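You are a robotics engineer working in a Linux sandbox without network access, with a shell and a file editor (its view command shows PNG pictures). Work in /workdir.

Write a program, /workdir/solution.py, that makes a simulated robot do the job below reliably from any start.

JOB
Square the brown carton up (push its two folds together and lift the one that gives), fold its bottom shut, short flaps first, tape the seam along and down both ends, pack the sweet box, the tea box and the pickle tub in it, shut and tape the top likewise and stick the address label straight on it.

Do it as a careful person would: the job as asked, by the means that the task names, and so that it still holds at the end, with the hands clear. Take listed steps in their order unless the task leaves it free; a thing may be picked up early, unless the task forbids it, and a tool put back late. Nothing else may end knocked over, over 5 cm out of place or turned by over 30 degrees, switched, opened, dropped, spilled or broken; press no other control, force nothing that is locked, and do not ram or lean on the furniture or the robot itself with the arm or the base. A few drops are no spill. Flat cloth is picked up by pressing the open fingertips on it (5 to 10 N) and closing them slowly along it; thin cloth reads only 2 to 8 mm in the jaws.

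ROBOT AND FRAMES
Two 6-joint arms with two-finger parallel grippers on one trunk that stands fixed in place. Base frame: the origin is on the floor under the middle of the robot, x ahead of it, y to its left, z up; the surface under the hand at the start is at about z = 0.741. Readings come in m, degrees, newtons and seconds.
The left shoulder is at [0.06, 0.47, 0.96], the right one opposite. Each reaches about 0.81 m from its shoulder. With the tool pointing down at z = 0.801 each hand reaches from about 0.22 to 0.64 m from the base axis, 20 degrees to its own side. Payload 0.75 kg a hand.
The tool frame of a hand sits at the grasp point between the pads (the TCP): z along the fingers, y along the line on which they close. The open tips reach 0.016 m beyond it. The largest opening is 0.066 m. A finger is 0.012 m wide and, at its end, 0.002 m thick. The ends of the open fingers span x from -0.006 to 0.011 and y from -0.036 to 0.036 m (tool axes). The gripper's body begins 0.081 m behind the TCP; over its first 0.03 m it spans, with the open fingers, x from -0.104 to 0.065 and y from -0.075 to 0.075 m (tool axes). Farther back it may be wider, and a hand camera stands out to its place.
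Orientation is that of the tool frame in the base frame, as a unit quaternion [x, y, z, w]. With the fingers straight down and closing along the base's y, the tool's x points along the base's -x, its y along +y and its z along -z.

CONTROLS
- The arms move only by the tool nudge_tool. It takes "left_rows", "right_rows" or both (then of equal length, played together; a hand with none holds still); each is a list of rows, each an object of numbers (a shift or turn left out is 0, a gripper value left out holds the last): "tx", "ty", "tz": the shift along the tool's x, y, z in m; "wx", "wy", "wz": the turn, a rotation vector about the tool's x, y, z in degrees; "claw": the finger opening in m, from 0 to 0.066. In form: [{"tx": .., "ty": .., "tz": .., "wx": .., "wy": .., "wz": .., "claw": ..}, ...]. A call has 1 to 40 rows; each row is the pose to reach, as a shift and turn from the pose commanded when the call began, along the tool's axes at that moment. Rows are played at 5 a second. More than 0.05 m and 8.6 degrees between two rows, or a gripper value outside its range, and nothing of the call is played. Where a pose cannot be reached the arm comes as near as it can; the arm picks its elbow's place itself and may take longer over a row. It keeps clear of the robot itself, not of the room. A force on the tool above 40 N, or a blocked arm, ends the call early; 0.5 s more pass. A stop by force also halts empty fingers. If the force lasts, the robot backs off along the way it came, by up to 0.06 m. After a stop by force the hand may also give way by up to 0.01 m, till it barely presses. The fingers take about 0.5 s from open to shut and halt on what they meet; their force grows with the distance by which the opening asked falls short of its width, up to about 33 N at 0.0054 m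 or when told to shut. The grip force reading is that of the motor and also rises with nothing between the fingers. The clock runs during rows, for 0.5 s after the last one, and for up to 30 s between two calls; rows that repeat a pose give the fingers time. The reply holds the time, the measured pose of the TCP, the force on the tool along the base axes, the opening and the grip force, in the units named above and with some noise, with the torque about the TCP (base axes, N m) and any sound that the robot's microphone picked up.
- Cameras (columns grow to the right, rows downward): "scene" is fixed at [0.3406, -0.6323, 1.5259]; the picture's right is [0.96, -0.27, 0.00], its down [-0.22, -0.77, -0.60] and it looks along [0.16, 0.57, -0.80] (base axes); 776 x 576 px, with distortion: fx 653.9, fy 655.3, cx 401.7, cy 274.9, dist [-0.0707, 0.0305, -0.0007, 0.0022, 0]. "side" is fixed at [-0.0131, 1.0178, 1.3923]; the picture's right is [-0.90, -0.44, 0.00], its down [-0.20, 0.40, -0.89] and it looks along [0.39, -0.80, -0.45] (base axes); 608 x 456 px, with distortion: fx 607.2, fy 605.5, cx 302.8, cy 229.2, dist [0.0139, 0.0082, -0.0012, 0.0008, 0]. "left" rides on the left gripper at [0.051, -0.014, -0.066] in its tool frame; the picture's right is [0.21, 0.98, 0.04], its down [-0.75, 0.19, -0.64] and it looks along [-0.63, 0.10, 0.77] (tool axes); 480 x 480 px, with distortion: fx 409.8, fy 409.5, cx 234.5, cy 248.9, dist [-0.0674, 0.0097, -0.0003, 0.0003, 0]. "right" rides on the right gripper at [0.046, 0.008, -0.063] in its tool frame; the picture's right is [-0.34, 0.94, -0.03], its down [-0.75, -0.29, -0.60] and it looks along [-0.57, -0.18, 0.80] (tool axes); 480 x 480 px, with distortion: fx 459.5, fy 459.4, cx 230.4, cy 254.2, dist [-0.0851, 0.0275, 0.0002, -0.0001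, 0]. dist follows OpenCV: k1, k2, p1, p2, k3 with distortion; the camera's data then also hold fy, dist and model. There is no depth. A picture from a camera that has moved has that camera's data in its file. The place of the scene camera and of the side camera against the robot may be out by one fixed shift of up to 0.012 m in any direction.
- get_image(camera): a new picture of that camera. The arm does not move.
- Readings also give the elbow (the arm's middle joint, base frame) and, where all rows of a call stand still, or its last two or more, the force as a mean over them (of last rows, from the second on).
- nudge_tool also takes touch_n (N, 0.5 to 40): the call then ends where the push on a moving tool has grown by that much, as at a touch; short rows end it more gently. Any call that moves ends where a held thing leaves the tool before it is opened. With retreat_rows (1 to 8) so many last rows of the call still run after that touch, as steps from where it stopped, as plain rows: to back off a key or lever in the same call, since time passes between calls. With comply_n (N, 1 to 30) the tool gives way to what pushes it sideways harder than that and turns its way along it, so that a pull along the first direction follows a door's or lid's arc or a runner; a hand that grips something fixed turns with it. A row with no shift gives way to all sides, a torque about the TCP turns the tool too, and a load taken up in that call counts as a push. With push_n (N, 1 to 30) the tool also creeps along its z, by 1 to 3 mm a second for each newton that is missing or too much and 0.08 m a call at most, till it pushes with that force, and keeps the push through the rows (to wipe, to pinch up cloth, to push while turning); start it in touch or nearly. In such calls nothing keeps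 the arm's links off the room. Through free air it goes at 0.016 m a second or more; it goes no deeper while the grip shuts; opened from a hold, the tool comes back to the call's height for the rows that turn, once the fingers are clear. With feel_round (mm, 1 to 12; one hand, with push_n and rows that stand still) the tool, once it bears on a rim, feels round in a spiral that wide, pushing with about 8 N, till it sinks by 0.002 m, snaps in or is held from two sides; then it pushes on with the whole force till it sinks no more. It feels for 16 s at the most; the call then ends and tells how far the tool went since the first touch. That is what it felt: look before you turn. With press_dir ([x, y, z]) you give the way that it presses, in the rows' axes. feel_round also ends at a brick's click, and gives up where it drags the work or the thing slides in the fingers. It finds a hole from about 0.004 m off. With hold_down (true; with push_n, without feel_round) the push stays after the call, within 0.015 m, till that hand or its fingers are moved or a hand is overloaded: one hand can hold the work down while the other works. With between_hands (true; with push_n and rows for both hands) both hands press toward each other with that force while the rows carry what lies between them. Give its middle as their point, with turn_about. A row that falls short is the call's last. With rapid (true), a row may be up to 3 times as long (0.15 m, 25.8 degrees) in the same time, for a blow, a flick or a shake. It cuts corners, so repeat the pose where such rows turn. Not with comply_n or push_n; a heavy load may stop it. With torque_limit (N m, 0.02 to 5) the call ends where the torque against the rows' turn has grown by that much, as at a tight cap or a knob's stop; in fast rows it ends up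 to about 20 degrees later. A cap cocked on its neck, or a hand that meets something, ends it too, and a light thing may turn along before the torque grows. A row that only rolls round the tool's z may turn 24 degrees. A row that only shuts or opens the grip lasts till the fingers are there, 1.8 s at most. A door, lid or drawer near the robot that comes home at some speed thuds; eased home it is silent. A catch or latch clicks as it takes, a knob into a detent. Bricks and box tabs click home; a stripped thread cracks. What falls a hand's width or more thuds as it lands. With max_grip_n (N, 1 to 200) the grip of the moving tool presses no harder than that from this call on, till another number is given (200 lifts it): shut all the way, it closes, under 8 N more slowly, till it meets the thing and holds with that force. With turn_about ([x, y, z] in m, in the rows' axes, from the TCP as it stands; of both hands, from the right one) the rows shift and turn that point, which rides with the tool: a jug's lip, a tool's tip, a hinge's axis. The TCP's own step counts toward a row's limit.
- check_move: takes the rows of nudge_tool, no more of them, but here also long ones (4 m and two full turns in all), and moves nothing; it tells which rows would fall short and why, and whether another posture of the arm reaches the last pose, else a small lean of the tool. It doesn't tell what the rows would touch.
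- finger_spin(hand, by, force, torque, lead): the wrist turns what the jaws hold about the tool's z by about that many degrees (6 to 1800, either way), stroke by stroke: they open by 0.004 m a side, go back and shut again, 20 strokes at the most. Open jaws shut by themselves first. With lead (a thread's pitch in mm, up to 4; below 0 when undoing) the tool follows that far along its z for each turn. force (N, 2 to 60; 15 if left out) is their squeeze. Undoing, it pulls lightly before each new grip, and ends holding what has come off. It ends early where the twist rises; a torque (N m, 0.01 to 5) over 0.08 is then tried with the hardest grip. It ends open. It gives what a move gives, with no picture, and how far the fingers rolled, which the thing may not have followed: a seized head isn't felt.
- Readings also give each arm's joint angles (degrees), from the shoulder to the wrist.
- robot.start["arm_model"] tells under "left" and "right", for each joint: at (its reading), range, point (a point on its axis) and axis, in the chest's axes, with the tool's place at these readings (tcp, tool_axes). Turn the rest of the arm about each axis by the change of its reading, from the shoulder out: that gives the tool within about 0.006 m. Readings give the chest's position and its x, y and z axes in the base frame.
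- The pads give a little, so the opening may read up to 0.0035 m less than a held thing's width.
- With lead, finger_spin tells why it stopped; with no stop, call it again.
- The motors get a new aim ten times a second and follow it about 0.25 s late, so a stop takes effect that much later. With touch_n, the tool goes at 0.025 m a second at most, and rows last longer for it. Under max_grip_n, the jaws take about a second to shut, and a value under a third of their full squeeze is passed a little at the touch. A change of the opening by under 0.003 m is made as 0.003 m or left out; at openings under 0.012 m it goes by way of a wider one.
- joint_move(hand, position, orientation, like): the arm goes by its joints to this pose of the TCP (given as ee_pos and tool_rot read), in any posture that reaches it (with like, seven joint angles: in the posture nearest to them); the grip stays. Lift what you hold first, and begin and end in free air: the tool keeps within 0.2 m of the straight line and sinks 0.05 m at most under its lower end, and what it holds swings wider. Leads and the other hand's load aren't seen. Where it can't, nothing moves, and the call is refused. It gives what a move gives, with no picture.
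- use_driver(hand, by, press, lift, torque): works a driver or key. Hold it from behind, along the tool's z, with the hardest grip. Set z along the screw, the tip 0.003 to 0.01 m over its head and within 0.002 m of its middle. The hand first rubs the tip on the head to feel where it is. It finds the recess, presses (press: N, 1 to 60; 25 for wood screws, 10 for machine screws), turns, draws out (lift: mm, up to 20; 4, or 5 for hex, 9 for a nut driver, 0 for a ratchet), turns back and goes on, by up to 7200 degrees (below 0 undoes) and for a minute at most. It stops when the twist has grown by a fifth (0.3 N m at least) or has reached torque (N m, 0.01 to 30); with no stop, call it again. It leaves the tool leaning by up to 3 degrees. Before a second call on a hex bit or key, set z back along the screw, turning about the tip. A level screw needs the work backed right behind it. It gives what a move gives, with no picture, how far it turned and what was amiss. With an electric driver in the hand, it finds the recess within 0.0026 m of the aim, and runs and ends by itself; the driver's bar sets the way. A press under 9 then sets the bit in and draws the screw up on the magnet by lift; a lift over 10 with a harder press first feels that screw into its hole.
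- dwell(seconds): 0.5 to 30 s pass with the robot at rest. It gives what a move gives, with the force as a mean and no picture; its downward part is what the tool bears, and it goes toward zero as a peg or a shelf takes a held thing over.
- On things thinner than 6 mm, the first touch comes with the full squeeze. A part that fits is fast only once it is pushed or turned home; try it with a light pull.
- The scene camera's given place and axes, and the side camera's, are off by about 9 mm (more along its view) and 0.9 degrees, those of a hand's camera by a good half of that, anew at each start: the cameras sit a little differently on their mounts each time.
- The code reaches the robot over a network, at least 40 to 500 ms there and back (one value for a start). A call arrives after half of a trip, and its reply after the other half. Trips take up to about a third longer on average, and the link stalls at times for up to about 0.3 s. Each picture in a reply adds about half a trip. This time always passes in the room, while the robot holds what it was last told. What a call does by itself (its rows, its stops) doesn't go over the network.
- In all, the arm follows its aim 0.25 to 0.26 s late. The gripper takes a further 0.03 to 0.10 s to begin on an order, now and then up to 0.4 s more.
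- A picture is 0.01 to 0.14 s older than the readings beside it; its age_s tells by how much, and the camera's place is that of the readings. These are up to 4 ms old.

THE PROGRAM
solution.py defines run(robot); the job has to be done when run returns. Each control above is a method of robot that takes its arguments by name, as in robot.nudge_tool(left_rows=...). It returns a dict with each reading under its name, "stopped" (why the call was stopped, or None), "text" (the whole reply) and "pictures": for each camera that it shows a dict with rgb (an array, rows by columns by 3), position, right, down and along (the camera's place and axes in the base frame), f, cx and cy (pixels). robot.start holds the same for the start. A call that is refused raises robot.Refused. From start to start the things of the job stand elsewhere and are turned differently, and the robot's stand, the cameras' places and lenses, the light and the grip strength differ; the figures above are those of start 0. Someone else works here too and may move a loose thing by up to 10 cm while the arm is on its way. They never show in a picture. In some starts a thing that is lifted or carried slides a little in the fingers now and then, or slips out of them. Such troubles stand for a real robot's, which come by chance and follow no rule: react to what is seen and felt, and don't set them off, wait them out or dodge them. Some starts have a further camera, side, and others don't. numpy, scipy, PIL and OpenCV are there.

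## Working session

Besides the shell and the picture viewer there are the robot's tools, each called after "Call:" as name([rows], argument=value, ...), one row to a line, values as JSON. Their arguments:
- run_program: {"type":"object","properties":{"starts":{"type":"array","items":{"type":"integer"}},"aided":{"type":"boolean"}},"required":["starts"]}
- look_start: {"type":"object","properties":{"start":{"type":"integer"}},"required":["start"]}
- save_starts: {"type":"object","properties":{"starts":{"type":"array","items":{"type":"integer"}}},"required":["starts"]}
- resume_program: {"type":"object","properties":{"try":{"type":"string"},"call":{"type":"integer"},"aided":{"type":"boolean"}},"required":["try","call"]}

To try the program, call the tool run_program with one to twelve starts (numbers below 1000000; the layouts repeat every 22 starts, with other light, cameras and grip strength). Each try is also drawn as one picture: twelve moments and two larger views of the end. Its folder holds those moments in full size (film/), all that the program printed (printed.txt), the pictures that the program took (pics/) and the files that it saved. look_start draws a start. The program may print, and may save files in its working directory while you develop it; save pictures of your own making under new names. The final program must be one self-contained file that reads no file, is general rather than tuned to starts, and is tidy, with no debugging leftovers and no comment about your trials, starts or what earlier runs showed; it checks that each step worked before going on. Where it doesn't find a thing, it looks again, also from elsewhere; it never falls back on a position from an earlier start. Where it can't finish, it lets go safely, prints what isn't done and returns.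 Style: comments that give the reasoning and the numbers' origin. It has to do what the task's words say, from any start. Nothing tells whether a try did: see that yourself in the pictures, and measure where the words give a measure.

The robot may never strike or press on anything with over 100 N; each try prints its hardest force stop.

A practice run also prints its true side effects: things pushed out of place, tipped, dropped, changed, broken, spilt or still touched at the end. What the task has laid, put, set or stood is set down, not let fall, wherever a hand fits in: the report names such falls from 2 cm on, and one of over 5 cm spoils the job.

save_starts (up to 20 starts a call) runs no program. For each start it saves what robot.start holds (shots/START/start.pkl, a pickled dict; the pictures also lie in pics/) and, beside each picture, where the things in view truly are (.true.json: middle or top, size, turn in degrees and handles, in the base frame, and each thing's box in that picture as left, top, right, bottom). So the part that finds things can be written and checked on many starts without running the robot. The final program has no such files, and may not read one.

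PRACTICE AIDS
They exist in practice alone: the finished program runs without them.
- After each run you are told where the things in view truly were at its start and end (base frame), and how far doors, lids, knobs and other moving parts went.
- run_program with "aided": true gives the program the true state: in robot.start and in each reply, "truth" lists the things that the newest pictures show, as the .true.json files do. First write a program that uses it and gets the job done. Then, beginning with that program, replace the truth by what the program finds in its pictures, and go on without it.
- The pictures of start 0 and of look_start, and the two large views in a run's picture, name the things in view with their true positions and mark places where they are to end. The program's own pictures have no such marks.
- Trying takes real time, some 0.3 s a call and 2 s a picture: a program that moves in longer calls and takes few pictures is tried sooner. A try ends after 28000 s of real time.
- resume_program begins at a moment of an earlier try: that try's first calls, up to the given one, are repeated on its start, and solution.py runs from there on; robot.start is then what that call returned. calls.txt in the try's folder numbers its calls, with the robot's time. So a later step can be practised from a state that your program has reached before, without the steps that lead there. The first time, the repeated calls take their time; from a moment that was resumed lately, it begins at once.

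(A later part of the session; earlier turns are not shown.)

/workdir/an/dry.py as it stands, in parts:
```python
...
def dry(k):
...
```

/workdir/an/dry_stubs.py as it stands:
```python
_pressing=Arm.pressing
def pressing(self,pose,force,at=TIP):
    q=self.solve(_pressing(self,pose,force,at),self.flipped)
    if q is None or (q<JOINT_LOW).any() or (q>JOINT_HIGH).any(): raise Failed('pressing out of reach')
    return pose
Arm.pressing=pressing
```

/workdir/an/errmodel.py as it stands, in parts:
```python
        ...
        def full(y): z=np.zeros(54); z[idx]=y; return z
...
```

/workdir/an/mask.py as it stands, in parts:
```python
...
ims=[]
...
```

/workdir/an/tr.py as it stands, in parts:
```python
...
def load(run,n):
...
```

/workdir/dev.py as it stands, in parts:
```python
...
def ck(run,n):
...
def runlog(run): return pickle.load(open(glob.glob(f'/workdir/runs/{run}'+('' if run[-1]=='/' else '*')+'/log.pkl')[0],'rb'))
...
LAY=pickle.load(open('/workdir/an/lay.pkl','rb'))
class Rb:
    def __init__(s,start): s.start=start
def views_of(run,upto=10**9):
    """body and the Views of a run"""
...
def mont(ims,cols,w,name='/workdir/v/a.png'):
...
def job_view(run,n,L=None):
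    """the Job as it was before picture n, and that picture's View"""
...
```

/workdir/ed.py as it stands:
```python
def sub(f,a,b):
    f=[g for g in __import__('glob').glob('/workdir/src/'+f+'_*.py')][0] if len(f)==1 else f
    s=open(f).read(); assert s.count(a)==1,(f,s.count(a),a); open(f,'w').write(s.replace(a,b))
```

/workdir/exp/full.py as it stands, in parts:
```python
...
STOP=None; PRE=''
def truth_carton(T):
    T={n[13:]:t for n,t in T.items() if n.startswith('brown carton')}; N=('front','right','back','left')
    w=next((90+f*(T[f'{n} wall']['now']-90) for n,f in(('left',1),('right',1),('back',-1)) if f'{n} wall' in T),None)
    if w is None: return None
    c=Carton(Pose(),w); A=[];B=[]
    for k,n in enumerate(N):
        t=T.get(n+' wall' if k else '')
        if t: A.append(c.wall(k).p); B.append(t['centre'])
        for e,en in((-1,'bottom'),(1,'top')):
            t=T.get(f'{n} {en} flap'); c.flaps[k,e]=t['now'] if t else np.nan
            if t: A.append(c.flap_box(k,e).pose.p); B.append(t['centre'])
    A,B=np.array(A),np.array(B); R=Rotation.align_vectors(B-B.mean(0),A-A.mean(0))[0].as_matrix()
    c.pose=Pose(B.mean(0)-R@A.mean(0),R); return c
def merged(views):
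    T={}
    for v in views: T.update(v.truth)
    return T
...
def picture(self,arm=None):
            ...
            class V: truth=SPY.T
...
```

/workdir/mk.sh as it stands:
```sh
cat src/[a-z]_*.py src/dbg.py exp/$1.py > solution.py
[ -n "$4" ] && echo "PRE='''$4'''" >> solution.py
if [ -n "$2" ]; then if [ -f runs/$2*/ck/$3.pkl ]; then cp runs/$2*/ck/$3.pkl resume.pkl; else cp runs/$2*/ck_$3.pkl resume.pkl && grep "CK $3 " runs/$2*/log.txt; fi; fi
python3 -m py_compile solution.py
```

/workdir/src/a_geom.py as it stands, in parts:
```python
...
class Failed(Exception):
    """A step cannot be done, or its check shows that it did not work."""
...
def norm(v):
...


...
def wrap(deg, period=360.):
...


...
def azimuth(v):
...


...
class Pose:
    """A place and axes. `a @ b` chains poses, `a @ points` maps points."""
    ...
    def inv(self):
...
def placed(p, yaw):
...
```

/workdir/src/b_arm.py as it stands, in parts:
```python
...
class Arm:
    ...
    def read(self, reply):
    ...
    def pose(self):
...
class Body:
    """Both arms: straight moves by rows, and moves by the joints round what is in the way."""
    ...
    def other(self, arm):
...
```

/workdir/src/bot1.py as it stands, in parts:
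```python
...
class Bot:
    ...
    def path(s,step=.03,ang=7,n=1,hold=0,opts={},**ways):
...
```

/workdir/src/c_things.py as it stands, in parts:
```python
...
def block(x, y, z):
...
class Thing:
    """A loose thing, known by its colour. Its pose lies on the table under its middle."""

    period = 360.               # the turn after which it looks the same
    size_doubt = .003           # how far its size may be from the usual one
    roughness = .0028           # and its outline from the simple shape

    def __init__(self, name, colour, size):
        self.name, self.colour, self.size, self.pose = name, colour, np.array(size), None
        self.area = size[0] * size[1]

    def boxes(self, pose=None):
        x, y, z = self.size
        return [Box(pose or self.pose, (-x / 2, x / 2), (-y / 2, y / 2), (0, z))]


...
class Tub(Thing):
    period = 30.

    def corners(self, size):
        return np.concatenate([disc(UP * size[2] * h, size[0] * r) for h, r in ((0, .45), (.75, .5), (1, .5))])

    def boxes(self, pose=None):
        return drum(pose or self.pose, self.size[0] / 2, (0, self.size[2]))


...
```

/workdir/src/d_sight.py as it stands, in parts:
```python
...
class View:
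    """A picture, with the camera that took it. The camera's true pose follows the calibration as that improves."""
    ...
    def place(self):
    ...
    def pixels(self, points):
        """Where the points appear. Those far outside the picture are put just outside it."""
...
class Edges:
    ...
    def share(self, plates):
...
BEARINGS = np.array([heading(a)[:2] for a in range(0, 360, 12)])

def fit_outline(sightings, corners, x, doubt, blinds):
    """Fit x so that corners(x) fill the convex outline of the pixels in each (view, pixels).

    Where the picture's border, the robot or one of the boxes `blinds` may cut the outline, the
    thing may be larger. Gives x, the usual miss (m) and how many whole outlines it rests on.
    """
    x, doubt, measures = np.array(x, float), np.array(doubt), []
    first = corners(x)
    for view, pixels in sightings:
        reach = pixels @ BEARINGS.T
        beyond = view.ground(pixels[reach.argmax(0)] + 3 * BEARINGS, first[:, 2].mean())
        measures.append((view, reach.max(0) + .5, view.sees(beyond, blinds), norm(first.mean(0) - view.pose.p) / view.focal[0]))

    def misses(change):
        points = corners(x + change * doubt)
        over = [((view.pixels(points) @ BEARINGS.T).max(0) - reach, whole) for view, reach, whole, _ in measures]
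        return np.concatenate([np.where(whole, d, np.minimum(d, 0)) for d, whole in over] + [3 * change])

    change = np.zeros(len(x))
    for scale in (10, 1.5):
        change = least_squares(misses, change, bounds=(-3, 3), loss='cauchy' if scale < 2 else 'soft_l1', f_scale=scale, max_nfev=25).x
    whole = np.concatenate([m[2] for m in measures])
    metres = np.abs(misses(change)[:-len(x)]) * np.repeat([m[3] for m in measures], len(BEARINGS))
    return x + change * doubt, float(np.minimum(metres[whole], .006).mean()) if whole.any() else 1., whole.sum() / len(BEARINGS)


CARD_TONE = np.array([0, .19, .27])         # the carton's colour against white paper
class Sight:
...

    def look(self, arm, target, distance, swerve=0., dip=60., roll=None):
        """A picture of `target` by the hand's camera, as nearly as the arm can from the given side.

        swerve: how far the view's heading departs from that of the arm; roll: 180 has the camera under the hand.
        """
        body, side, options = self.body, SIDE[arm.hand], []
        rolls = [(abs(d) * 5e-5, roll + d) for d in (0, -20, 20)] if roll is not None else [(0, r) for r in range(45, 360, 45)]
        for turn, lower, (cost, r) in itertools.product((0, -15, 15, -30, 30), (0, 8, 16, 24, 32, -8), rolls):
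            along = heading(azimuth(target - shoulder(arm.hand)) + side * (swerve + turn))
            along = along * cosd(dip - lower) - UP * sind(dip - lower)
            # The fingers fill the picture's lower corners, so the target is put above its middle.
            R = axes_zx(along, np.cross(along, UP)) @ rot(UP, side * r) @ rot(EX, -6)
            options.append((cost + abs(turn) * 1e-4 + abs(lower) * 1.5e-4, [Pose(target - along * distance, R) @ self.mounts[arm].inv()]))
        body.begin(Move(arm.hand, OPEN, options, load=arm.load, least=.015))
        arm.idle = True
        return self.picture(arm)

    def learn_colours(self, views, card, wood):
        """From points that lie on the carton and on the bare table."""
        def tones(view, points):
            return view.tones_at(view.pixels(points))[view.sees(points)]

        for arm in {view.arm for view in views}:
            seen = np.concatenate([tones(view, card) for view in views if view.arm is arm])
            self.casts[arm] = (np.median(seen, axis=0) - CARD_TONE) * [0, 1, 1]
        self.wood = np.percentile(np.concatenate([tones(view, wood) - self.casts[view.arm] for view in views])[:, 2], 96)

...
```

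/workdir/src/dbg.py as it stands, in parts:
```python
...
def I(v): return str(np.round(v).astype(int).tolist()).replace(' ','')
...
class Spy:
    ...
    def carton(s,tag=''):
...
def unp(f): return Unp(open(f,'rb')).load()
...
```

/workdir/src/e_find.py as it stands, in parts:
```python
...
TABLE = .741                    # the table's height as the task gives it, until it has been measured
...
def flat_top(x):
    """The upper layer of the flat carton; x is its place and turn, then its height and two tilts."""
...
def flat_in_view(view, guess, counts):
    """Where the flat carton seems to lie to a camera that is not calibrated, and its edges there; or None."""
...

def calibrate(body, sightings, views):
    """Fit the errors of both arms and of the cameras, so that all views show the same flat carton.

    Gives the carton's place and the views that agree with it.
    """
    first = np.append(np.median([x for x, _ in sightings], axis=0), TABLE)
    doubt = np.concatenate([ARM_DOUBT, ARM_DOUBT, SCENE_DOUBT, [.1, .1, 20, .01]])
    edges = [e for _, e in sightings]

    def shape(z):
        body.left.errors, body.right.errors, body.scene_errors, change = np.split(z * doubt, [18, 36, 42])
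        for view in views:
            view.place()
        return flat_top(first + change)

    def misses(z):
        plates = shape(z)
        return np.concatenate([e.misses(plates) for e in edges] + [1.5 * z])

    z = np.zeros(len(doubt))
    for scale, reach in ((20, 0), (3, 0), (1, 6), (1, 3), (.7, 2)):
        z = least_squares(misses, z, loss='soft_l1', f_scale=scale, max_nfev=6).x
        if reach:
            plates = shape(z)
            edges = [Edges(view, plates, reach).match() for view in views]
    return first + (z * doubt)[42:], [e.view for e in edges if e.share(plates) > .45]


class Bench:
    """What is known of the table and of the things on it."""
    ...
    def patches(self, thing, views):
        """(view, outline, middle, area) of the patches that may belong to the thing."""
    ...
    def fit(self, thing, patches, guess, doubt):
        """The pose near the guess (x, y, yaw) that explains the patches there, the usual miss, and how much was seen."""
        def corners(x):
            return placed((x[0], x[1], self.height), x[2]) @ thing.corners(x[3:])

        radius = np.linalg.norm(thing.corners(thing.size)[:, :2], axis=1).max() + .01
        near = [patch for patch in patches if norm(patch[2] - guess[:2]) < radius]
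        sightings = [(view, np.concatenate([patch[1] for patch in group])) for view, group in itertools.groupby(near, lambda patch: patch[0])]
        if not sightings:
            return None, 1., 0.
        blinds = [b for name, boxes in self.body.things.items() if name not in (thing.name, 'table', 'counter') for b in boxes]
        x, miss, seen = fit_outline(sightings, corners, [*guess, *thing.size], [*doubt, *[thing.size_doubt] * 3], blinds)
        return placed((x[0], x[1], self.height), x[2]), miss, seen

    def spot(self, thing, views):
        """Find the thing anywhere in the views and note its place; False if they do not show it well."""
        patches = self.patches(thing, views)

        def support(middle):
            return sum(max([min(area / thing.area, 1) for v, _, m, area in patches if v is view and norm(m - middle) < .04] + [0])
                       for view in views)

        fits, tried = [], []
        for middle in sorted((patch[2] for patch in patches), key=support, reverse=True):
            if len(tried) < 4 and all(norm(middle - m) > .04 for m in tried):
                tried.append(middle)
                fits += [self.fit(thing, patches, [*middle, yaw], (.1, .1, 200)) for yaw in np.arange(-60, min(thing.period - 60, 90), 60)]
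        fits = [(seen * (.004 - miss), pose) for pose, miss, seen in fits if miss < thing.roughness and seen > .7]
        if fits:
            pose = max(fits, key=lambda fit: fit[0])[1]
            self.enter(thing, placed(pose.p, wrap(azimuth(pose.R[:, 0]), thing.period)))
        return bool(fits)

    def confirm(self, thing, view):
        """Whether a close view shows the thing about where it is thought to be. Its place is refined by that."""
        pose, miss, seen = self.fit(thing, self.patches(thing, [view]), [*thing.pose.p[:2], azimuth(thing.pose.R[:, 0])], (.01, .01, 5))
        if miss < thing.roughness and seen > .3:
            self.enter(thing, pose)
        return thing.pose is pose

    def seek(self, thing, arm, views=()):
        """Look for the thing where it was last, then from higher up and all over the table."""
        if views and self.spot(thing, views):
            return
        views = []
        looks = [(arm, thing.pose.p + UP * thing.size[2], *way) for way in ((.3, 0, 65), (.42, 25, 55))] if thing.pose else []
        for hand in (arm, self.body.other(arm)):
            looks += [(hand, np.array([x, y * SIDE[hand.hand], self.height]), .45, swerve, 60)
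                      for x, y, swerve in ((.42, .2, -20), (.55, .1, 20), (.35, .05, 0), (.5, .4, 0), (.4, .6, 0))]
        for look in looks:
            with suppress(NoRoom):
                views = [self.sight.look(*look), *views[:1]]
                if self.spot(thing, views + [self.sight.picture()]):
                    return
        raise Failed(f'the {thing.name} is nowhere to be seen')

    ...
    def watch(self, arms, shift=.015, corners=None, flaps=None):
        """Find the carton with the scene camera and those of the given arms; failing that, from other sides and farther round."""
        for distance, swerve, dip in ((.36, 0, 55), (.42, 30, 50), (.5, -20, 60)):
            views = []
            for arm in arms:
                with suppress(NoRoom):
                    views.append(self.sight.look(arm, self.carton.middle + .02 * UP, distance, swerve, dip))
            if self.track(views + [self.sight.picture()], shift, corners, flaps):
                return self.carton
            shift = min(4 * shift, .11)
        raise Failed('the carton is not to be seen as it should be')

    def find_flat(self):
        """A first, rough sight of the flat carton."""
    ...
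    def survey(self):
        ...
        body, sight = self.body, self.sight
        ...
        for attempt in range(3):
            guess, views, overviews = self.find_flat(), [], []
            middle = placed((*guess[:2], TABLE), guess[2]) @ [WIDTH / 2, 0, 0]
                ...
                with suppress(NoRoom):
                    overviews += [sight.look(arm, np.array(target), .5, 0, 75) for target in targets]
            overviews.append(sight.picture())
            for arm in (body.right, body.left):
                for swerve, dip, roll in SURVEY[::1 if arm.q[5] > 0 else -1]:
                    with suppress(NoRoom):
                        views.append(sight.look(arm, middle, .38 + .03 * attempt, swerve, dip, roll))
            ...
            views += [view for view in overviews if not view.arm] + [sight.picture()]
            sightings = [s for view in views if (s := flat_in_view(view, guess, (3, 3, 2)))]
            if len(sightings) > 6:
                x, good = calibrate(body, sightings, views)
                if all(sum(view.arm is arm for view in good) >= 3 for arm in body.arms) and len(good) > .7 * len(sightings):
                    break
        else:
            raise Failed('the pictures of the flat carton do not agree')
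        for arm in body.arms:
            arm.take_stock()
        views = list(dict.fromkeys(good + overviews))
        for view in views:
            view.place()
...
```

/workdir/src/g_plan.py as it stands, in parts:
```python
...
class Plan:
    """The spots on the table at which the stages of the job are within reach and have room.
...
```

```bash
cd /workdir && cat > /tmp/e.py <<'EOF'
from ed import sub
sub('d','''def fit_outline(sightings, corners, x, doubt, blinds):
    """Fit x so that corners(x) fill the convex outline of the pixels in each (view, pixels).

    Where the picture's border, the robot or one of the boxes `blinds` may cut the outline, the
    thing may be larger. Gives x, the usual miss (m) and how many whole outlines it rests on.
    """''','''def fit_outline(sightings, corners, faint, x, doubt, blinds):
    """Fit x so that corners(x) fill the convex outline of the pixels in each (view, pixels).

    The thing may be larger where its first `faint` corners lie, and where the picture's border, the robot or
    one of the boxes `blinds` may cut the outline. Gives x, and for each outline its usual miss (m) and its uncut share.
    """''')
sub('d','''        points = corners(x + change * doubt)
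        over = [((view.pixels(points) @ BEARINGS.T).max(0) - reach, whole) for view, reach, whole, _ in measures]
        return np.concatenate([np.where(whole, d, np.minimum(d, 0)) for d, whole in over] + [3 * change])
''','''        points, parts = corners(x + change * doubt), []
        for view, reach, whole, _ in measures:
            over = view.pixels(points) @ BEARINGS.T - reach
            parts.append(np.minimum(over.max(0), 0) + whole * (.9 * np.maximum(over[faint:].max(0), 0) + .1 * np.maximum(over.max(0), 0)))
        return np.concatenate(parts + [3 * change])
''')
sub('d','''    whole = np.concatenate([m[2] for m in measures])
    metres = np.abs(misses(change)[:-len(x)]) * np.repeat([m[3] for m in measures], len(BEARINGS))
    return x + change * doubt, float(np.minimum(metres[whole], .006).mean()) if whole.any() else 1., whole.sum() / len(BEARINGS)
''','''    whole = np.array([m[2] for m in measures])
    metres = np.abs(misses(change)[:-len(x)]).reshape(whole.shape) * [m[3:] for m in measures]
    return x + change * doubt, (np.minimum(metres, .006).sum(1, where=whole) + .006) / (whole.sum(1) + 1), whole.mean(1)
''')
sub('c','''    roughness = .0028           # and its outline from the simple shape
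''','''    roughness = .0028           # and its outline from the simple shape
    faint = 0                   # so many of its corners may not show in its colour
''')
sub('c','''    period = 30.
''','''    period, faint = 30., 30
''')
sub('e','''        if not sightings:
            return None, 1., 0.
        blinds = [b for name, boxes in self.body.things.items() if name not in (thing.name, 'table', 'counter') for b in boxes]
        x, miss, seen = fit_outline(sightings, corners, [*guess, *thing.size], [*doubt, *[thing.size_doubt] * 3], blinds)
        return placed((x[0], x[1], self.height), x[2]), miss, seen
''','''        blinds = [b for name, boxes in self.body.things.items() if name not in (thing.name, 'table', 'counter') for b in boxes]
        while sightings:
            x, misses, seen = fit_outline(sightings, corners, thing.faint, [*guess, *thing.size], [*doubt, *[thing.size_doubt] * 3], blinds)
            if misses.max() < thing.roughness:
                return placed((x[0], x[1], self.height), x[2]), seen.sum(), seen @ (thing.roughness - misses + .0005)
            del sightings[misses.argmax()]
        return None, 0., 0.
''')
sub('e','''that explains the patches there, the usual miss, and how much was seen."""''','''that explains the patches there, on how many whole outlines it rests, and a score."""''')
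sub('e','''        fits = [(seen * (.004 - miss), pose) for pose, miss, seen in fits if miss < thing.roughness and seen > .7]''','''        fits = [(score, pose) for pose, seen, score in fits if seen > .7]''')
sub('e','''        pose, miss, seen = self.fit(thing, self.patches(thing, [view])''','''        pose, seen, _ = self.fit(thing, self.patches(thing, [view])''')
sub('e','''        if miss < thing.roughness and seen > .3:''','''        if seen > .3:''')
sub('d','''            self.casts[arm] = (np.median(seen, axis=0) - CARD_TONE) * [0, 1, 1]
''','''            self.casts[arm] = (np.median([*seen, CARD_TONE], axis=0) - CARD_TONE) * [0, 1, 1]
''')
sub('d','''    def look(self, arm''','''    def overview(self):
        """A list with a picture by the scene camera, if that could be calibrated."""
        return [self.picture()] if None in self.casts else []

    def look(self, arm''')
sub('e',"views + [self.sight.picture()]):","views + self.sight.overview()):")
sub('e',"views + [self.sight.picture()], shift","views + self.sight.overview(), shift")
sub('e',"guess, views, overviews = self.find_flat(), [], []","overviews, guess, views = [sight.picture()], self.find_flat(), []")
sub('e','''            overviews.append(sight.picture())
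            for arm in (body.right, body.left):
''','''            for arm in (body.right, body.left):
                overviews.append(sight.picture())
''')
sub('e','''        views = list(dict.fromkeys(good + overviews))
''','''        views = list(dict.fromkeys(good + [view for view in overviews if any(view.arm is other.arm for other in good)]))
''')
EOF
./py /tmp/e.py; cat > an/resurvey.py <<'EOF'
"""offline: redo calibration-free part of the survey on a run's pictures"""
from dev import *
for run in sys.argv[1:]:
    L={e['n']:e for e in runlog(run)}; last=max(int(os.path.basename(f)[:-4]) for f in glob.glob(f'runs/{run}*/ck/*.pkl')); job=ck(run,last)[2]
    if os.path.exists(f'runs/{run}/ck_s1.pkl'): job=unp(f'runs/{run}/ck_s1.pkl')[2]
    b=job.bench; V=[]; T={}; ns=0
    for n,e in L.items():
        if e['kind']=='get_image':
            j,v=(job,View(e['reply']['pictures']['scene'],Body(Rb(L[0]['reply'])))) if n==1 else job_view(run,n,L)
            v.arm=v.arm and getattr(job,v.arm.hand); v.body=job.body; v.place(); V.append(v); v.n=n; T.update(getattr(v,'truth',{})); ns+=not v.arm
            if ns==3: break
    c=b.carton; x=[*c.pose.p[:2],azimuth(c.pose.R[:,0]),b.height]
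    b.sight.learn_colours(V,np.concatenate([q.pose @ (block((-.6, 0, .6), (-.6, 0, .6), (1,)) * q.half) for q in flat_top(x)]),b.table @ block(np.arange(.02, .45, .013), np.arange(-.5, -.02, .03), (0,)))
    G=getattr(job,'G',Pose()); s=run
    for t in (b.gun,b.label,*b.goods): b.body.things.pop(t.name,None)
    for t in (b.gun,b.label,*b.goods):
        t0=time.time(); ok=b.spot(t,V); u=T.get({'tape gun':'red tape gun'}.get(t.name,t.name))
        if ok and u: p=G@t.pose; s+=f' {t.name[:4]} {I((p.p-u["centre"])[:2]*1e3)} {wrap(azimuth(p.R[:,0])-u["yaw"]-90*(t is b.label),t.period)*(t.period>90):.0f} ({time.time()-t0:.0f}s)'
        else: s+=f' {t.name[:4]} {ok}'
    print(s)
EOF
(./py an/resurvey.py 059_start{26,27,28,31,33} > /tmp/a & ./py an/resurvey.py 059_start{34,36,39,41,42,43} > /tmp/b; wait; cat /tmp/a /tmp/b)
```

```text
059_start26 tape [-2,1] 1 (2s) addr [2,0] -0 (1s) swee [0,0] 1 (1s) tea  [1,1] -0 (1s) pick [0,1] 0 (2s)
059_start27 tape [1,0] 1 (5s) addr [0,0] 1 (1s) swee [-1,3] -1 (0s) tea  [0,1] 0 (0s) pick [0,1] -0 (2s)
059_start28 tape [1,1] -0 (2s) addr [-1,0] 0 (2s) swee [0,-1] 1 (0s) tea  [-6,-4] 1 (1s) pick [-5,-6] 0 (2s)
059_start31 tape [1,-3] -1 (3s) addr False swee [-1,-6] -0 (1s) tea  [-6,-9] 1 (2s) pick [-7,-13] 0 (2s)
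059_start33 tape [-3,-5] 1 (3s) addr [-16,12] -2 (2s) swee [3,-4] -0 (1s) tea  [3,-5] 0 (2s) pick [3,-5] -0 (2s)
059_start34 tape [0,1] 2 (3s) addr [0,1] -0 (1s) swee [-1,0] -0 (1s) tea  [-1,0] 1 (0s) pick [1,1] 0 (2s)
059_start36 tape [1,0] 1 (3s) addr [-1,1] -0 (1s) swee [0,0] -0 (1s) tea  [-1,2] -1 (1s) pick [1,-2] -0 (2s)
059_start39 tape [-1,1] 1 (3s) addr [1,3] -0 (2s) swee [0,2] 1 (0s) tea  [2,2] 0 (1s) pick [1,3] 0 (2s)
059_start41 tape [0,1] 1 (4s) addr [-1,0] -0 (1s) swee [-1,1] -1 (1s) tea  [-2,1] 0 (0s) pick [-1,3] -0 (2s)
059_start42 tape [-1,2] 2 (3s) addr [0,0] -0 (1s) swee [2,-1] -0 (0s) tea  [1,-2] 1 (1s) pick [3,-1] 0 (2s)
059_start43 tape [-1,0] 2 (5s) addr [2,0] -1 (1s) swee [-1,2] 1 (1s) tea  [1,2] -0 (1s) pick [-2,2] -0 (1s)
```

```bash
cd /workdir && cat an/dry.py an/bench.py
```

```text
"""kinematic dry run of the whole job on layouts, perception stubbed: ./py an/dry.py 0 1 2"""
import dev
from dev import *
from an.bench import bench
import traceback

class Mock:
    class Refused(Exception): pass
    def __init__(s):
        s.start=shot(0); s.q={h:np.radians(np.delete(s.start[h+'_joint angles'],2)) for h in SIDE}; s.w={h:OPEN for h in SIDE}; s.t=1; s.n=0; s.shut={h:0 for h in SIDE}
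    def reply(s):
        r=dict(time=round(s.t,1),stopped=None,text='time:',pictures={},heard='rip snap'); s.n+=1
        for h in SIDE:
            q=s.q[h]+SAG*gravity_torques(h,s.q[h])
            r.update({h+'_joint angles':np.insert(np.degrees(q),2,0),h+'_ee_pos':chain(h,q)[0].p,h+'_ft_force':[0,0,0],h+'_width':max(s.w[h],s.shut[h])})
        return r
    def nudge_tool(s,**k):
        for h in SIDE:
            o=last=chain(h,s.q[h])[0]
            for r in k.get(h+'_rows',[]):
                v=np.array([r[x] for x in ROW_KEYS]); p=o@Pose(v[:3],from_vec(np.radians(v[3:])))
                if 'claw' in r:
                    s.w[h]=r['claw']; s.shut[h]=0
                    if r['claw']==0:
                        f=sys._getframe()
                        while f.f_code.co_name in('nudge_tool','play','move','grip'): f=f.f_back
                        n=f.f_code.co_name; s.shut[h]=f.f_locals['good'].size[1] if n=='take' else .0217 if n=='take_gun' else 0 if n in('begin','shut') else .0034
                assert norm(p.p-last.p)<.05 and p.angle_to(last)<8.6,('row too long',norm(p.p-last.p),p.angle_to(last)); last=p
                q=inverse(h,p,s.q[h][4]<0); s.q[h]=s.q[h] if q is None else q
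        s.t+=.8+.2*len(k.get('left_rows') or k['right_rows']); return s.reply()
    def joint_move(s,hand,position,orientation,like):
        s.q[hand]=inverse(hand,Pose(position,Rotation.from_quat(orientation).as_matrix()),like[5]<0); s.t+=2.5; return s.reply()
    def dwell(s,seconds): s.t+=seconds; return s.reply()
def track(self,views,shift=.015,corners=None,flaps=None):
    last=self.carton; c=last.at(last.pose,np.mean(corners) if corners else None)
    if corners and corners[0]>30: c.pose=c.pose.shifted(level(last.middle-c.middle))
    c.flaps.update({k:np.mean(v) if v[1]<100 else 88 for k,v in (flaps or {}).items()})
    return self.enter_carton(c)
Bench.track=track; Bench.confirm=lambda *a:True; Bench.spot=lambda *a:True; Bench.survey=lambda s:None; Sight.picture=lambda *a:None
exec(open('/workdir/an/dry_stubs.py').read())
def dry(k):
    b,B=bench(k); R=b.robot=Mock(); job=Job.__new__(Job); job.body=b; job.bench=B; job.left,job.right=b.arms
    out=[]; t0=time.time(); f=f'/tmp/plan{k}.pkl'
    try:
        for j,(name,step) in enumerate(job.steps()):
            t=R.t
            if j==0 and '-c' in sys.argv and os.path.exists(f):
                job.plan=Plan(B); job.plan.__dict__.update(unp(f))
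            else: step()
            if j==0: pickle.dump({a:v for a,v in job.plan.__dict__.items() if a not in('bench','body','swept')},open(f,'wb'))
            out.append(f'{R.t-t:.0f}')
        print(k,'OK',' '.join(out),f'| t={R.t:.0f} n={R.n} cpu={time.time()-t0:.0f}',flush=True)
    except Exception as e:
        tb=[x for x in traceback.extract_tb(e.__traceback__)][1:]; L=dev._src.split('\n')
        print(k,'FAIL',j,name,repr(e),'>'.join(x.name for x in tb if x.name in Job.__dict__),[L[x.lineno-1].strip()[:110] for x in tb if x.filename=='src' and x.name in Job.__dict__][-1:] if isinstance(e,Failed) else L[tb[-1].lineno-1],flush=True)
    return job
if __name__=='__main__':
    for k in [int(a) for a in sys.argv[1:] if a[0]!='-']: dry(k)
from dev import *
FURN=pickle.load(open('/workdir/an/furn.pkl','rb'))
FIX={7:(.2,.25,0),11:(.27,.28,-14),21:(.33,.38,-12)}
def bench(k):
    T=LAY[k]; b=Body(Rb(shot(0))); B=Bench(b); Z=B.height; x=FIX.get(k,FURN[k][1]); B.table=placed((x[0],x[1],Z),x[2])
    b.things['table']=[Box(Pose(),(.1,1.3),(-1.2,1),(.6,Z))]; b.things['counter']=[Box(B.table,(0,.7),(-.01,.5),(0,.055))]
    x=FURN[k][2]; b.things['leaflet']=[Box(placed((x[0],x[1],Z),x[2])@Pose(R=rot(EY,-62)),(0,.3),(-.212,.212),(-.16,.002))]
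    P=lambda n,d=0:placed(np.r_[T[n]['centre'][:2],Z],T[n]['yaw']+d)
    flat=Carton(P('brown carton').shifted(UP*BOARD))
    for g in B.goods: g.size=np.array(T[g.name]['size']); B.enter(g,P(g.name))
    B.enter(B.label,P('address label',90)); B.enter(B.gun,P('red tape gun') if 'red tape gun' in T else placed(np.r_[(flat.pose@[.39,0,0])[:2],Z],T['brown carton']['yaw']+100))
    B.carton=flat; b.things['carton']=flat.boxes()
    return b,B
```

```bash
cd /workdir && cat > /tmp/t.py <<'EOF'
import sys; sys.argv=['x',sys.argv[1]]
exec(open('an/resurvey.py').read())
print('scene err',job.body.scene_errors[:3]*1e3,np.degrees(job.body.scene_errors[3:]))
t=b.label; P=b.patches(t,V); u=T['address label']; ims=[]
true=G.inv()@placed((*u['centre'][:2],b.height),u['yaw']+90)
for v in V:
    ps=[p for p in P if p[0] is v and norm(p[2]-true.p[:2])<.08]
    if ps:
        r=b.fit(t,ps,[*true.p[:2],azimuth(true.R[:,0])],(.1,.1,200)); print(v.n,v.arm and v.arm.hand,r[0] and I((r[0].p-true.p)*1e3),r[1:])
        im=v.rgb.copy()
        for p in ps: cv2.polylines(im,[p[1].astype(int)],True,(255,0,0))
        for q in v.pixels(true@t.corners(t.size)): cv2.circle(im,tuple(q.astype(int)),2,(0,255,0),-1)
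        ims.append(im)
mont(ims,3,500)
EOF
./py /tmp/t.py 059_start31
```

```text
059_start31 tape [1,-3] -1 (3s) addr False swee [-1,-6] -0 (1s) tea  [-6,-9] 1 (2s) pick [-7,-13] 0 (2s)
scene err [ 3.03 29.16 74.87] [ 2.01  1.43 -1.21]
1 None None (0.0, 0.0)
3 left [-3,1,0] (np.float64(1.0), np.float64(0.002589328389281866))
6 None None (0.0, 0.0)
34 left [0,0,0] (np.float64(0.5), np.float64(0.0013708310180096303))
35 None None (0.0, 0.0)
```

View /workdir/v/a.png

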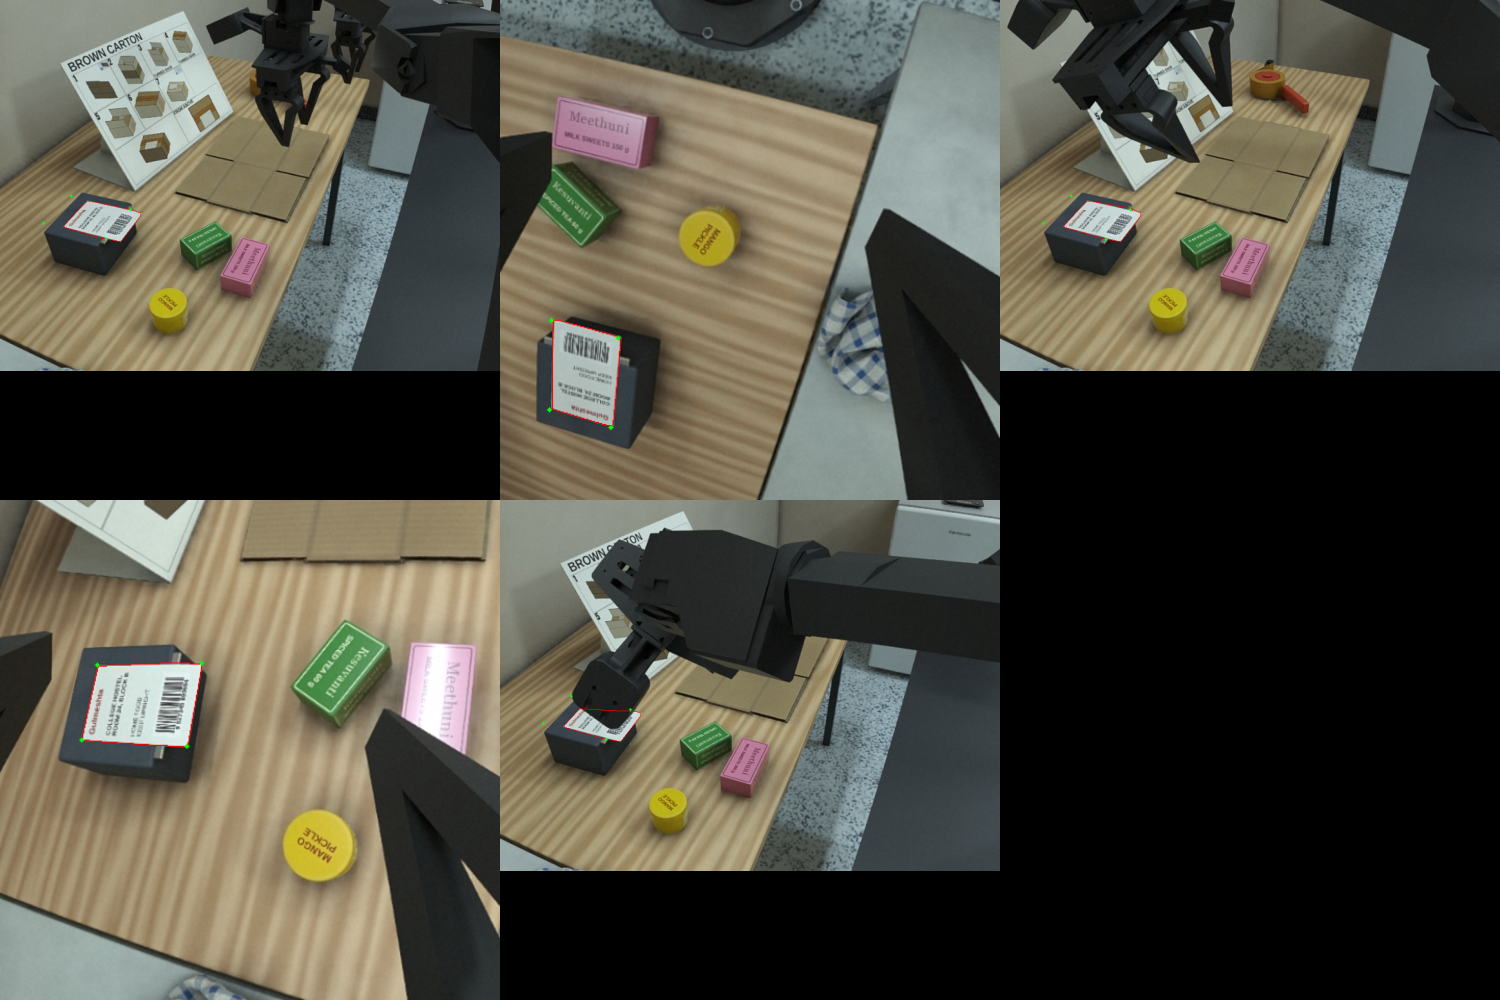

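```bash
cd /workdir && cat > /tmp/e.py <<'EOF'
from ed import sub
sub('e','''def calibrate(body, sightings, views):
    """Fit the errors of both arms and of the cameras, so that all views show the same flat carton.

    Gives the carton's place and the views that agree with it.
    """
    first = np.append(np.median([x for x, _ in sightings], axis=0), TABLE)
''','''def calibrate(body, views, guess):
    """Fit the errors of both arms and of the cameras, so that all views show the same flat carton.

    Gives the carton's place and the views that agree with it, or None if too few do.
    """
    sightings = [s for view in views if view.arm and (s := flat_in_view(view, guess, (3, 3, 2)))]
    if len(sightings) < 6:
        return None
    needed = .7 * len(sightings)
    first = np.append(np.median([x for x, _ in sightings], axis=0), TABLE)
    # From afar a crease passes for an edge, so the scene camera searches less than a flap's length round.
    sightings += [s for view in views if not view.arm and (s := flat_in_view(view, first[:3], (1, 1, 1)))]
''')
sub('e',"z = least_squares(misses, z, loss='soft_l1', f_scale=scale, max_nfev=6).x","z = np.clip(least_squares(misses, z, loss='soft_l1', f_scale=scale, max_nfev=6).x, -4, 4)")
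sub('e','''    return first + (z * doubt)[42:], [e.view for e in edges if e.share(plates) > .45]
''','''    good = [e.view for e in edges if e.share(plates) > .45 and (e.view.arm or np.abs(z[36:42]).max() < 3.5)]
    counts = [sum(view.arm is arm for view in good) for arm in body.arms]
    return (first + (z * doubt)[42:], good) if min(counts) >= 3 and sum(counts) > needed else None
''')
sub('e','''            sightings = [s for view in views if (s := flat_in_view(view, guess, (3, 3, 2)))]
            if len(sightings) > 6:
                x, good = calibrate(body, sightings, views)
                if all(sum(view.arm is arm for view in good) >= 3 for arm in body.arms) and len(good) > .7 * len(sightings):
                    break
        else:
            raise Failed('the pictures of the flat carton do not agree')
''','''            if calibrated := calibrate(body, views, guess):
                return self.find_things(*calibrated, overviews)
        raise Failed('the pictures of the flat carton do not agree')

    def find_things(self, x, good, overviews):
        body, sight = self.body, self.sight
''')
EOF
./py /tmp/e.py; cat > an/resurvey.py <<'EOF'
"""offline: redo the survey's analysis on a run's pictures"""
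import dev
from dev import *
src=open('exp/full.py').read(); exec(src[src.index('def truth_carton'):src.index('def merged')])
for run in sys.argv[1:]:
    body,V=views_of(run); V=V[:[k for k,v in enumerate(V) if not v.arm][2]+1]; b=Bench.__new__(Bench); body.reply=body.robot.start; b.__init__(body); T={}
    for v in V: T.update(v.truth)
    t=truth_carton(T); t0=time.time(); r=calibrate(body,V,[*t.pose.p[:2]+.02,azimuth(t.pose.R[:,0])])
    s=f'{run} {time.time()-t0:.0f}s good {[sum(v.arm is a for v in r[1]) for a in (None,*body.arms)]} scene {I(body.scene_errors[:3]*1e3)} {np.degrees(body.scene_errors[3:]).round(1)}'
    b.seek=lambda thing,arm,views:b.spot(thing,views); b.find_things(*r,[v for v in V if v.n in(1,3,5,6,V[-1].n,V[-2].n)]); G=t.pose@b.carton.pose.inv()
    for t in (b.gun,b.label,*b.goods):
        u=T.get({'tape gun':'red tape gun'}.get(t.name,t.name))
        if t.pose and u: p=G@t.pose; s+=f' {t.name[:3]} {I((p.p-u["centre"])[:2]*1e3)} {wrap(azimuth(p.R[:,0])-u["yaw"]-90*(t is b.label),t.period)*(t.period>90):.0f}'
        else: s+=f' {t.name[:3]} {bool(t.pose)}'
    print(s,flush=True)
EOF
(./py an/resurvey.py 059_start{26,27,28,31,33} > /tmp/a & ./py an/resurvey.py 059_start{34,36,39,41,42,43} > /tmp/b; wait; cat /tmp/a /tmp/b)
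```

```text
059_start26 9s good [2, 7, 7] scene [0,0,0] [-0.9  0.5 -0.5] tap [-1,2] 1 add [2,0] -0 swe [0,-1] 1 tea [1,0] 0 pic [0,1] 0
059_start27 14s good [2, 7, 8] scene [0,5,-4] [ 0.3 -0.5 -0.5] tap [1,0] 1 add [0,-1] 1 swe [0,1] -1 tea [1,0] 1 pic [0,0] 0
059_start28 10s good [1, 6, 7] scene [-20,8,11] [0.2 0.4 0. ] tap [1,1] -0 add [-1,-1] -0 swe [1,-1] 0 tea [-1,-3] 1 pic [0,-2] 0
059_start31 11s good [3, 7, 8] scene [19,2,23] [ 0.4  0.2 -0.4] tap [2,-1] -1 add [-1,-2] -1 swe [0,-1] -0 tea [1,-3] 1 pic [-1,-1] -0
059_start33 10s good [1, 7, 7] scene [-7,-5,19] [ 0.8 -0.4  0. ] tap [-1,2] 1 add [-3,-3] -1 swe [0,-2] -0 tea [0,-2] -1 pic [-3,0] 0
059_start34 9s good [3, 6, 8] scene [-11,0,-1] [ 0.1 -0.1  0.6] tap [0,1] 2 add [0,0] -0 swe [-1,-1] -0 tea [-1,-1] 2 pic [0,0] 0
059_start36 14s good [3, 7, 8] scene [7,-1,-1] [-0.7 -0.7  1.3] tap [0,1] 1 add [-1,1] 0 swe [0,0] -0 tea [-1,0] -2 pic [1,-1] -0
059_start39 10s good [3, 7, 7] scene [0,7,3] [ 0.1 -0.5  0.7] tap [0,2] 1 add [1,1] -0 swe [0,0] 1 tea [1,1] 0 pic [1,1] 0
059_start41 12s good [2, 7, 8] scene [15,0,-1] [0.4 0.7 0.5] tap [0,2] 1 add [0,-1] -0 swe [-1,-1] -1 tea [0,-1] 0 pic [0,1] 0
059_start42 7s good [3, 6, 8] scene [-13,6,-18] [-0.1  0.4 -1.2] tap [-1,2] 2 add [0,0] -0 swe [2,0] -0 tea [1,-1] 1 pic [2,-1] 0
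059_start43 6s good [3, 7, 6] scene [0,14,17] [ 0.5 -0.7 -0.4] tap [0,0] 2 add [1,0] -1 swe [0,0] -0 tea [1,0] -1 pic [0,1] -0
```

```bash
cd /workdir && cat an/dry_stubs.py && cat > /tmp/t.py <<'EOF'
import sys; sys.argv=['x','059_start33']
exec(open('an/resurvey.py').read())
FURN=pickle.load(open('an/furn.pkl','rb'))
def upd(k,b,G,T):
    tb=G@b.table; lf=G@b.body.things['leaflet'][0].pose@Pose((-.15,0,.079))
    FURN[k]=(FURN[k][0],(*tb.p[:2],azimuth(tb.R[:,0])),(*lf.p[:2],azimuth(lf.R[:,0])))
    for n in T:
        if n not in LAY[k]: LAY[k][n]=T[n]
upd(11,b,G,T)
for s in (26,27,28,31,34,36,39,41,42,43):
    n,T,job=unp(f'runs/059_start{s}/ck_s1.pkl'); upd(s%22,job.bench,job.G,T)
pickle.dump(FURN,open('an/furn.pkl','wb')); pickle.dump(LAY,open('an/lay.pkl','wb'))
print([k for k in range(22) if 'red tape gun' not in LAY[k]])
EOF
./py /tmp/t.py; sed -i 's/FIX={7:(.2,.25,0),.*/FIX={7:(.2,.25,0)}/' an/bench.py; sed -i "s/heard='rip snap'); s.n+=1/heard='snap' if 'higher' in sys._getframe(5).f_locals else 'rip'); s.n+=1/; s/Sight.picture=lambda \*a:None/Sight.picture=lambda *a:None; Sight.overview=lambda *a:[]/; s/if j==0/if j==1/g" an/dry.py; time (./py an/dry.py 0 1 2 3 4 5 6 7 8 9 10 > /tmp/a 2>&1 & ./py an/dry.py 11 12 13 14 15 16 17 18 19 20 21 > /tmp/b 2>&1; wait; cat /tmp/a /tmp/b | cut -c1-250)
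```

```text
_pressing=Arm.pressing
def pressing(self,pose,force,at=TIP):
    q=self.solve(_pressing(self,pose,force,at),self.flipped)
    if q is None or (q<JOINT_LOW).any() or (q>JOINT_HIGH).any(): raise Failed('pressing out of reach')
    return pose
Arm.pressing=pressing
059_start33 5s good [1, 7, 7] scene [-7,-5,19] [ 0.8 -0.4  0. ] tap [-1,2] 1 add [-3,-3] -1 swe [0,-2] -0 tea [0,-2] -1 pic [-3,0] 0
[0]
Traceback (most recent call last):
  File "/workdir/an/dry.py", line 45, in dry
    for j,(name,step) in enumerate(job.steps()):
                                   ~~~~~~~~~^^
  File "src", line 1789, in steps
AttributeError: 'Job' object has no attribute 'plan'. Did you mean: 'splay'?

During handling of the above exception, another exception occurred:

Traceback (most recent call last):
  File "/workdir/an/dry.py", line 58, in <module>
    for k in [int(a) for a in sys.argv[1:] if a[0]!='-']: dry(k)
                                                          ~~~^^^
  File "/workdir/an/dry.py", line 55, in dry
    print(k,'FAIL',j,name,repr(e),'>'.join(x.name for x in tb if x.name in Job.__dict__),[L[x.lineno-1].strip()[:110] for x in tb if x.filename=='src' and x.name in Job.__dict__][-1:] if isinstance(e,Failed) else L[tb[-1].lineno-1],flush=True)
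                   ^
UnboundLocalError: cannot access local variable 'j' where it is not associated with a value
Traceback (most recent call last):
  File "/workdir/an/dry.py", line 45, in dry
    for j,(name,step) in enumerate(job.steps()):
                                   ~~~~~~~~~^^
  File "src", line 1789, in steps
AttributeError: 'Job' object has no attribute 'plan'. Did you mean: 'splay'?

During handling of the above exception, another exception occurred:

Traceback (most recent call last):
  File "/workdir/an/dry.py", line 58, in <module>
    for k in [int(a) for a in sys.argv[1:] if a[0]!='-']: dry(k)
                                                          ~~~^^^
  File "/workdir/an/dry.py", line 55, in dry
    print(k,'FAIL',j,name,repr(e),'>'.join(x.name for x in tb if x.name in Job.__dict__),[L[x.lineno-1].strip()[:110] for x in tb if x.filename=='src' and x.name in Job.__dict__][-1:] if isinstance(e,Failed) else L[tb[-1].lineno-1],flush=True)
                   ^
UnboundLocalError: cannot access local variable 'j' where it is not associated with a value
real	0m0.532s
user	0m0.904s
sys	0m0.099s
```

```bash
cd /workdir && python3 - <<'EOF'
s=open('an/dry.py').read()
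s=s.replace("job.left,job.right=b.arms\n","job.left,job.right=b.arms; job.plan=Plan(B)\n").replace("job.plan=Plan(B); job.plan.__dict__","job.plan.__dict__")
s=s.replace("heard='snap' if 'higher' in sys._getframe(5).f_locals else 'rip'","heard='snap' if any(f.f_code.co_name=='end_strip' and 'higher' in f.f_locals for f,_ in traceback.walk_stack(sys._getframe())) else 'rip'")
open('an/dry.py','w').write(s)
import pickle
L=pickle.load(open('an/lay.pkl','rb')); L[0]['red tape gun']=dict(centre=[.468,-.494,.77],yaw=21); pickle.dump(L,open('an/lay.pkl','wb'))
EOF
cat > dryall.sh <<'EOF'
# sh dryall.sh "flags" layouts...
F=$1; shift; rm -f /tmp/dry_*.txt
echo $@ | tr ' ' '\n' | xargs -P2 -I{} sh -c "./py an/dry.py {} $F > /tmp/dry_{}.txt 2>&1"
for k in $@; do cat /tmp/dry_$k.txt | cut -c1-230; done
EOF
time sh dryall.sh "" $(seq 0 21)
```

```text
0 OK 0 0 45 50 68 19 80 87 47 28 31 31 31 15 84 91 56 | t=763 n=338 cpu=11
1 OK 0 0 47 33 66 19 80 90 47 28 31 31 31 15 86 88 54 | t=746 n=329 cpu=12
WHY no free way for the right arm
WHY right opt23 f0 gap 0.033 to trunk at 0/18 p=[294,-367,804]
2 FAIL 4 squaring it up NoRoom('no free way for the right arm') square ['way, hold = body.begin(raising(bench.carton, spot))']
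3 OK 0 0 45 53 68 17 80 93 47 28 31 31 31 15 86 86 56 | t=766 n=339 cpu=15
WHY the left arm finds no room for its move
WHY left opt0 f0 gap -0.002 to carton at 2/4 p=[377,114,804]
4 FAIL 10 packing the sweet box NoRoom('the left arm finds no room for its move') pack>take>approach ['way, *rest = self.body.begin(move())']
5 OK 0 0 25 50 66 19 82 88 45 28 31 31 31 15 84 91 58 | t=744 n=326 cpu=14
WHY the left arm finds no room for its move
WHY left opt0 f1 gap -0.001 to carton at 3/4 p=[400,2,775]
6 FAIL 10 packing the sweet box NoRoom('the left arm finds no room for its move') pack>take>approach ['way, *rest = self.body.begin(move())']
WHY the left arm finds no room for its move
WHY left opt11 f0 gap -0.001 to tea box at 5/7 p=[363,-8,763]
7 FAIL 3 opening the carton NoRoom('the left arm finds no room for its move') open_carton>drag ['ways = {arm: body.begin(dragging(flat, self.plan.flat, arm.hand))[0] for arm in body.arms}']
8 FAIL 1 planning where to work Failed('there is no room on the table to open the carton')  []
WHY the left arm finds no room for its move
WHY left opt0 f1 gap -0.002 to carton at 3/4 p=[481,129,777]
9 FAIL 11 packing the tea box NoRoom('the left arm finds no room for its move') pack>take>approach ['way, *rest = self.body.begin(move())']
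10 FAIL 4 squaring it up Failed('an arm does not reach') square ['body.move_both({left: [pushing_wall(tube, *manner, gap) for tube in tubes],']
WHY the right arm finds no room for its move
WHY right opt8 f0 gap -0.019 to trunk at 2/6 p=[260,-568,799]
11 FAIL 7 taping the bottom NoRoom('the right arm finds no room for its move') tape>take_gun>approach ['way, *rest = self.body.begin(move())']
WHY the left arm finds no room for its move
WHY left opt1 f1 reach 2/4 p=[680,256,806] q=None
12 FAIL 11 packing the tea box NoRoom('the left arm finds no room for its move') pack>take>approach ['way, *rest = self.body.begin(move())']
13 OK 0 0 45 55 66 14 80 89 50 28 31 31 31 15 86 88 56 | t=766 n=339 cpu=16
14 OK 0 0 70 50 68 19 80 93 47 28 31 31 31 15 86 88 56 | t=793 n=354 cpu=13
15 OK 0 0 55 53 63 17 80 95 49 28 31 31 31 15 86 91 56 | t=782 n=345 cpu=11
16 OK 0 0 75 51 66 19 80 89 47 28 31 31 31 15 86 86 56 | t=791 n=353 cpu=11
17 OK 0 0 47 52 66 19 80 89 47 28 31 31 31 15 84 91 56 | t=768 n=340 cpu=14
18 OK 0 0 47 51 68 17 80 93 44 28 31 31 31 15 86 88 53 | t=764 n=338 cpu=16
19 OK 0 0 47 52 66 19 82 90 50 28 31 31 31 15 84 91 56 | t=774 n=342 cpu=16
WHY the left arm finds no room for its move
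WHY left opt7 f1 gap -0.005 to tea box at 1/2 p=[380,-57,759]
20 FAIL 3 opening the carton NoRoom('the left arm finds no room for its move') open_carton>squeeze ['(_, stop), = body.begin(stopping(flat))']
WHY the right arm finds no room for its move
WHY right opt7 f0 gap -0.022 to trunk at 4/6 p=[307,-509,801]
21 FAIL 7 taping the bottom NoRoom('the right arm finds no room for its move') tape>take_gun>approach ['way, *rest = self.body.begin(move())']
real	2m57.255s
user	5m47.206s
sys	0m1.063s
```

```bash
cd /workdir && sh mk.sh full && df -h /workdir | tail -1 && du -sh runs
```

```text
/dev/vda        252G  3.7G   78G   5% /
1.9G	runs
```

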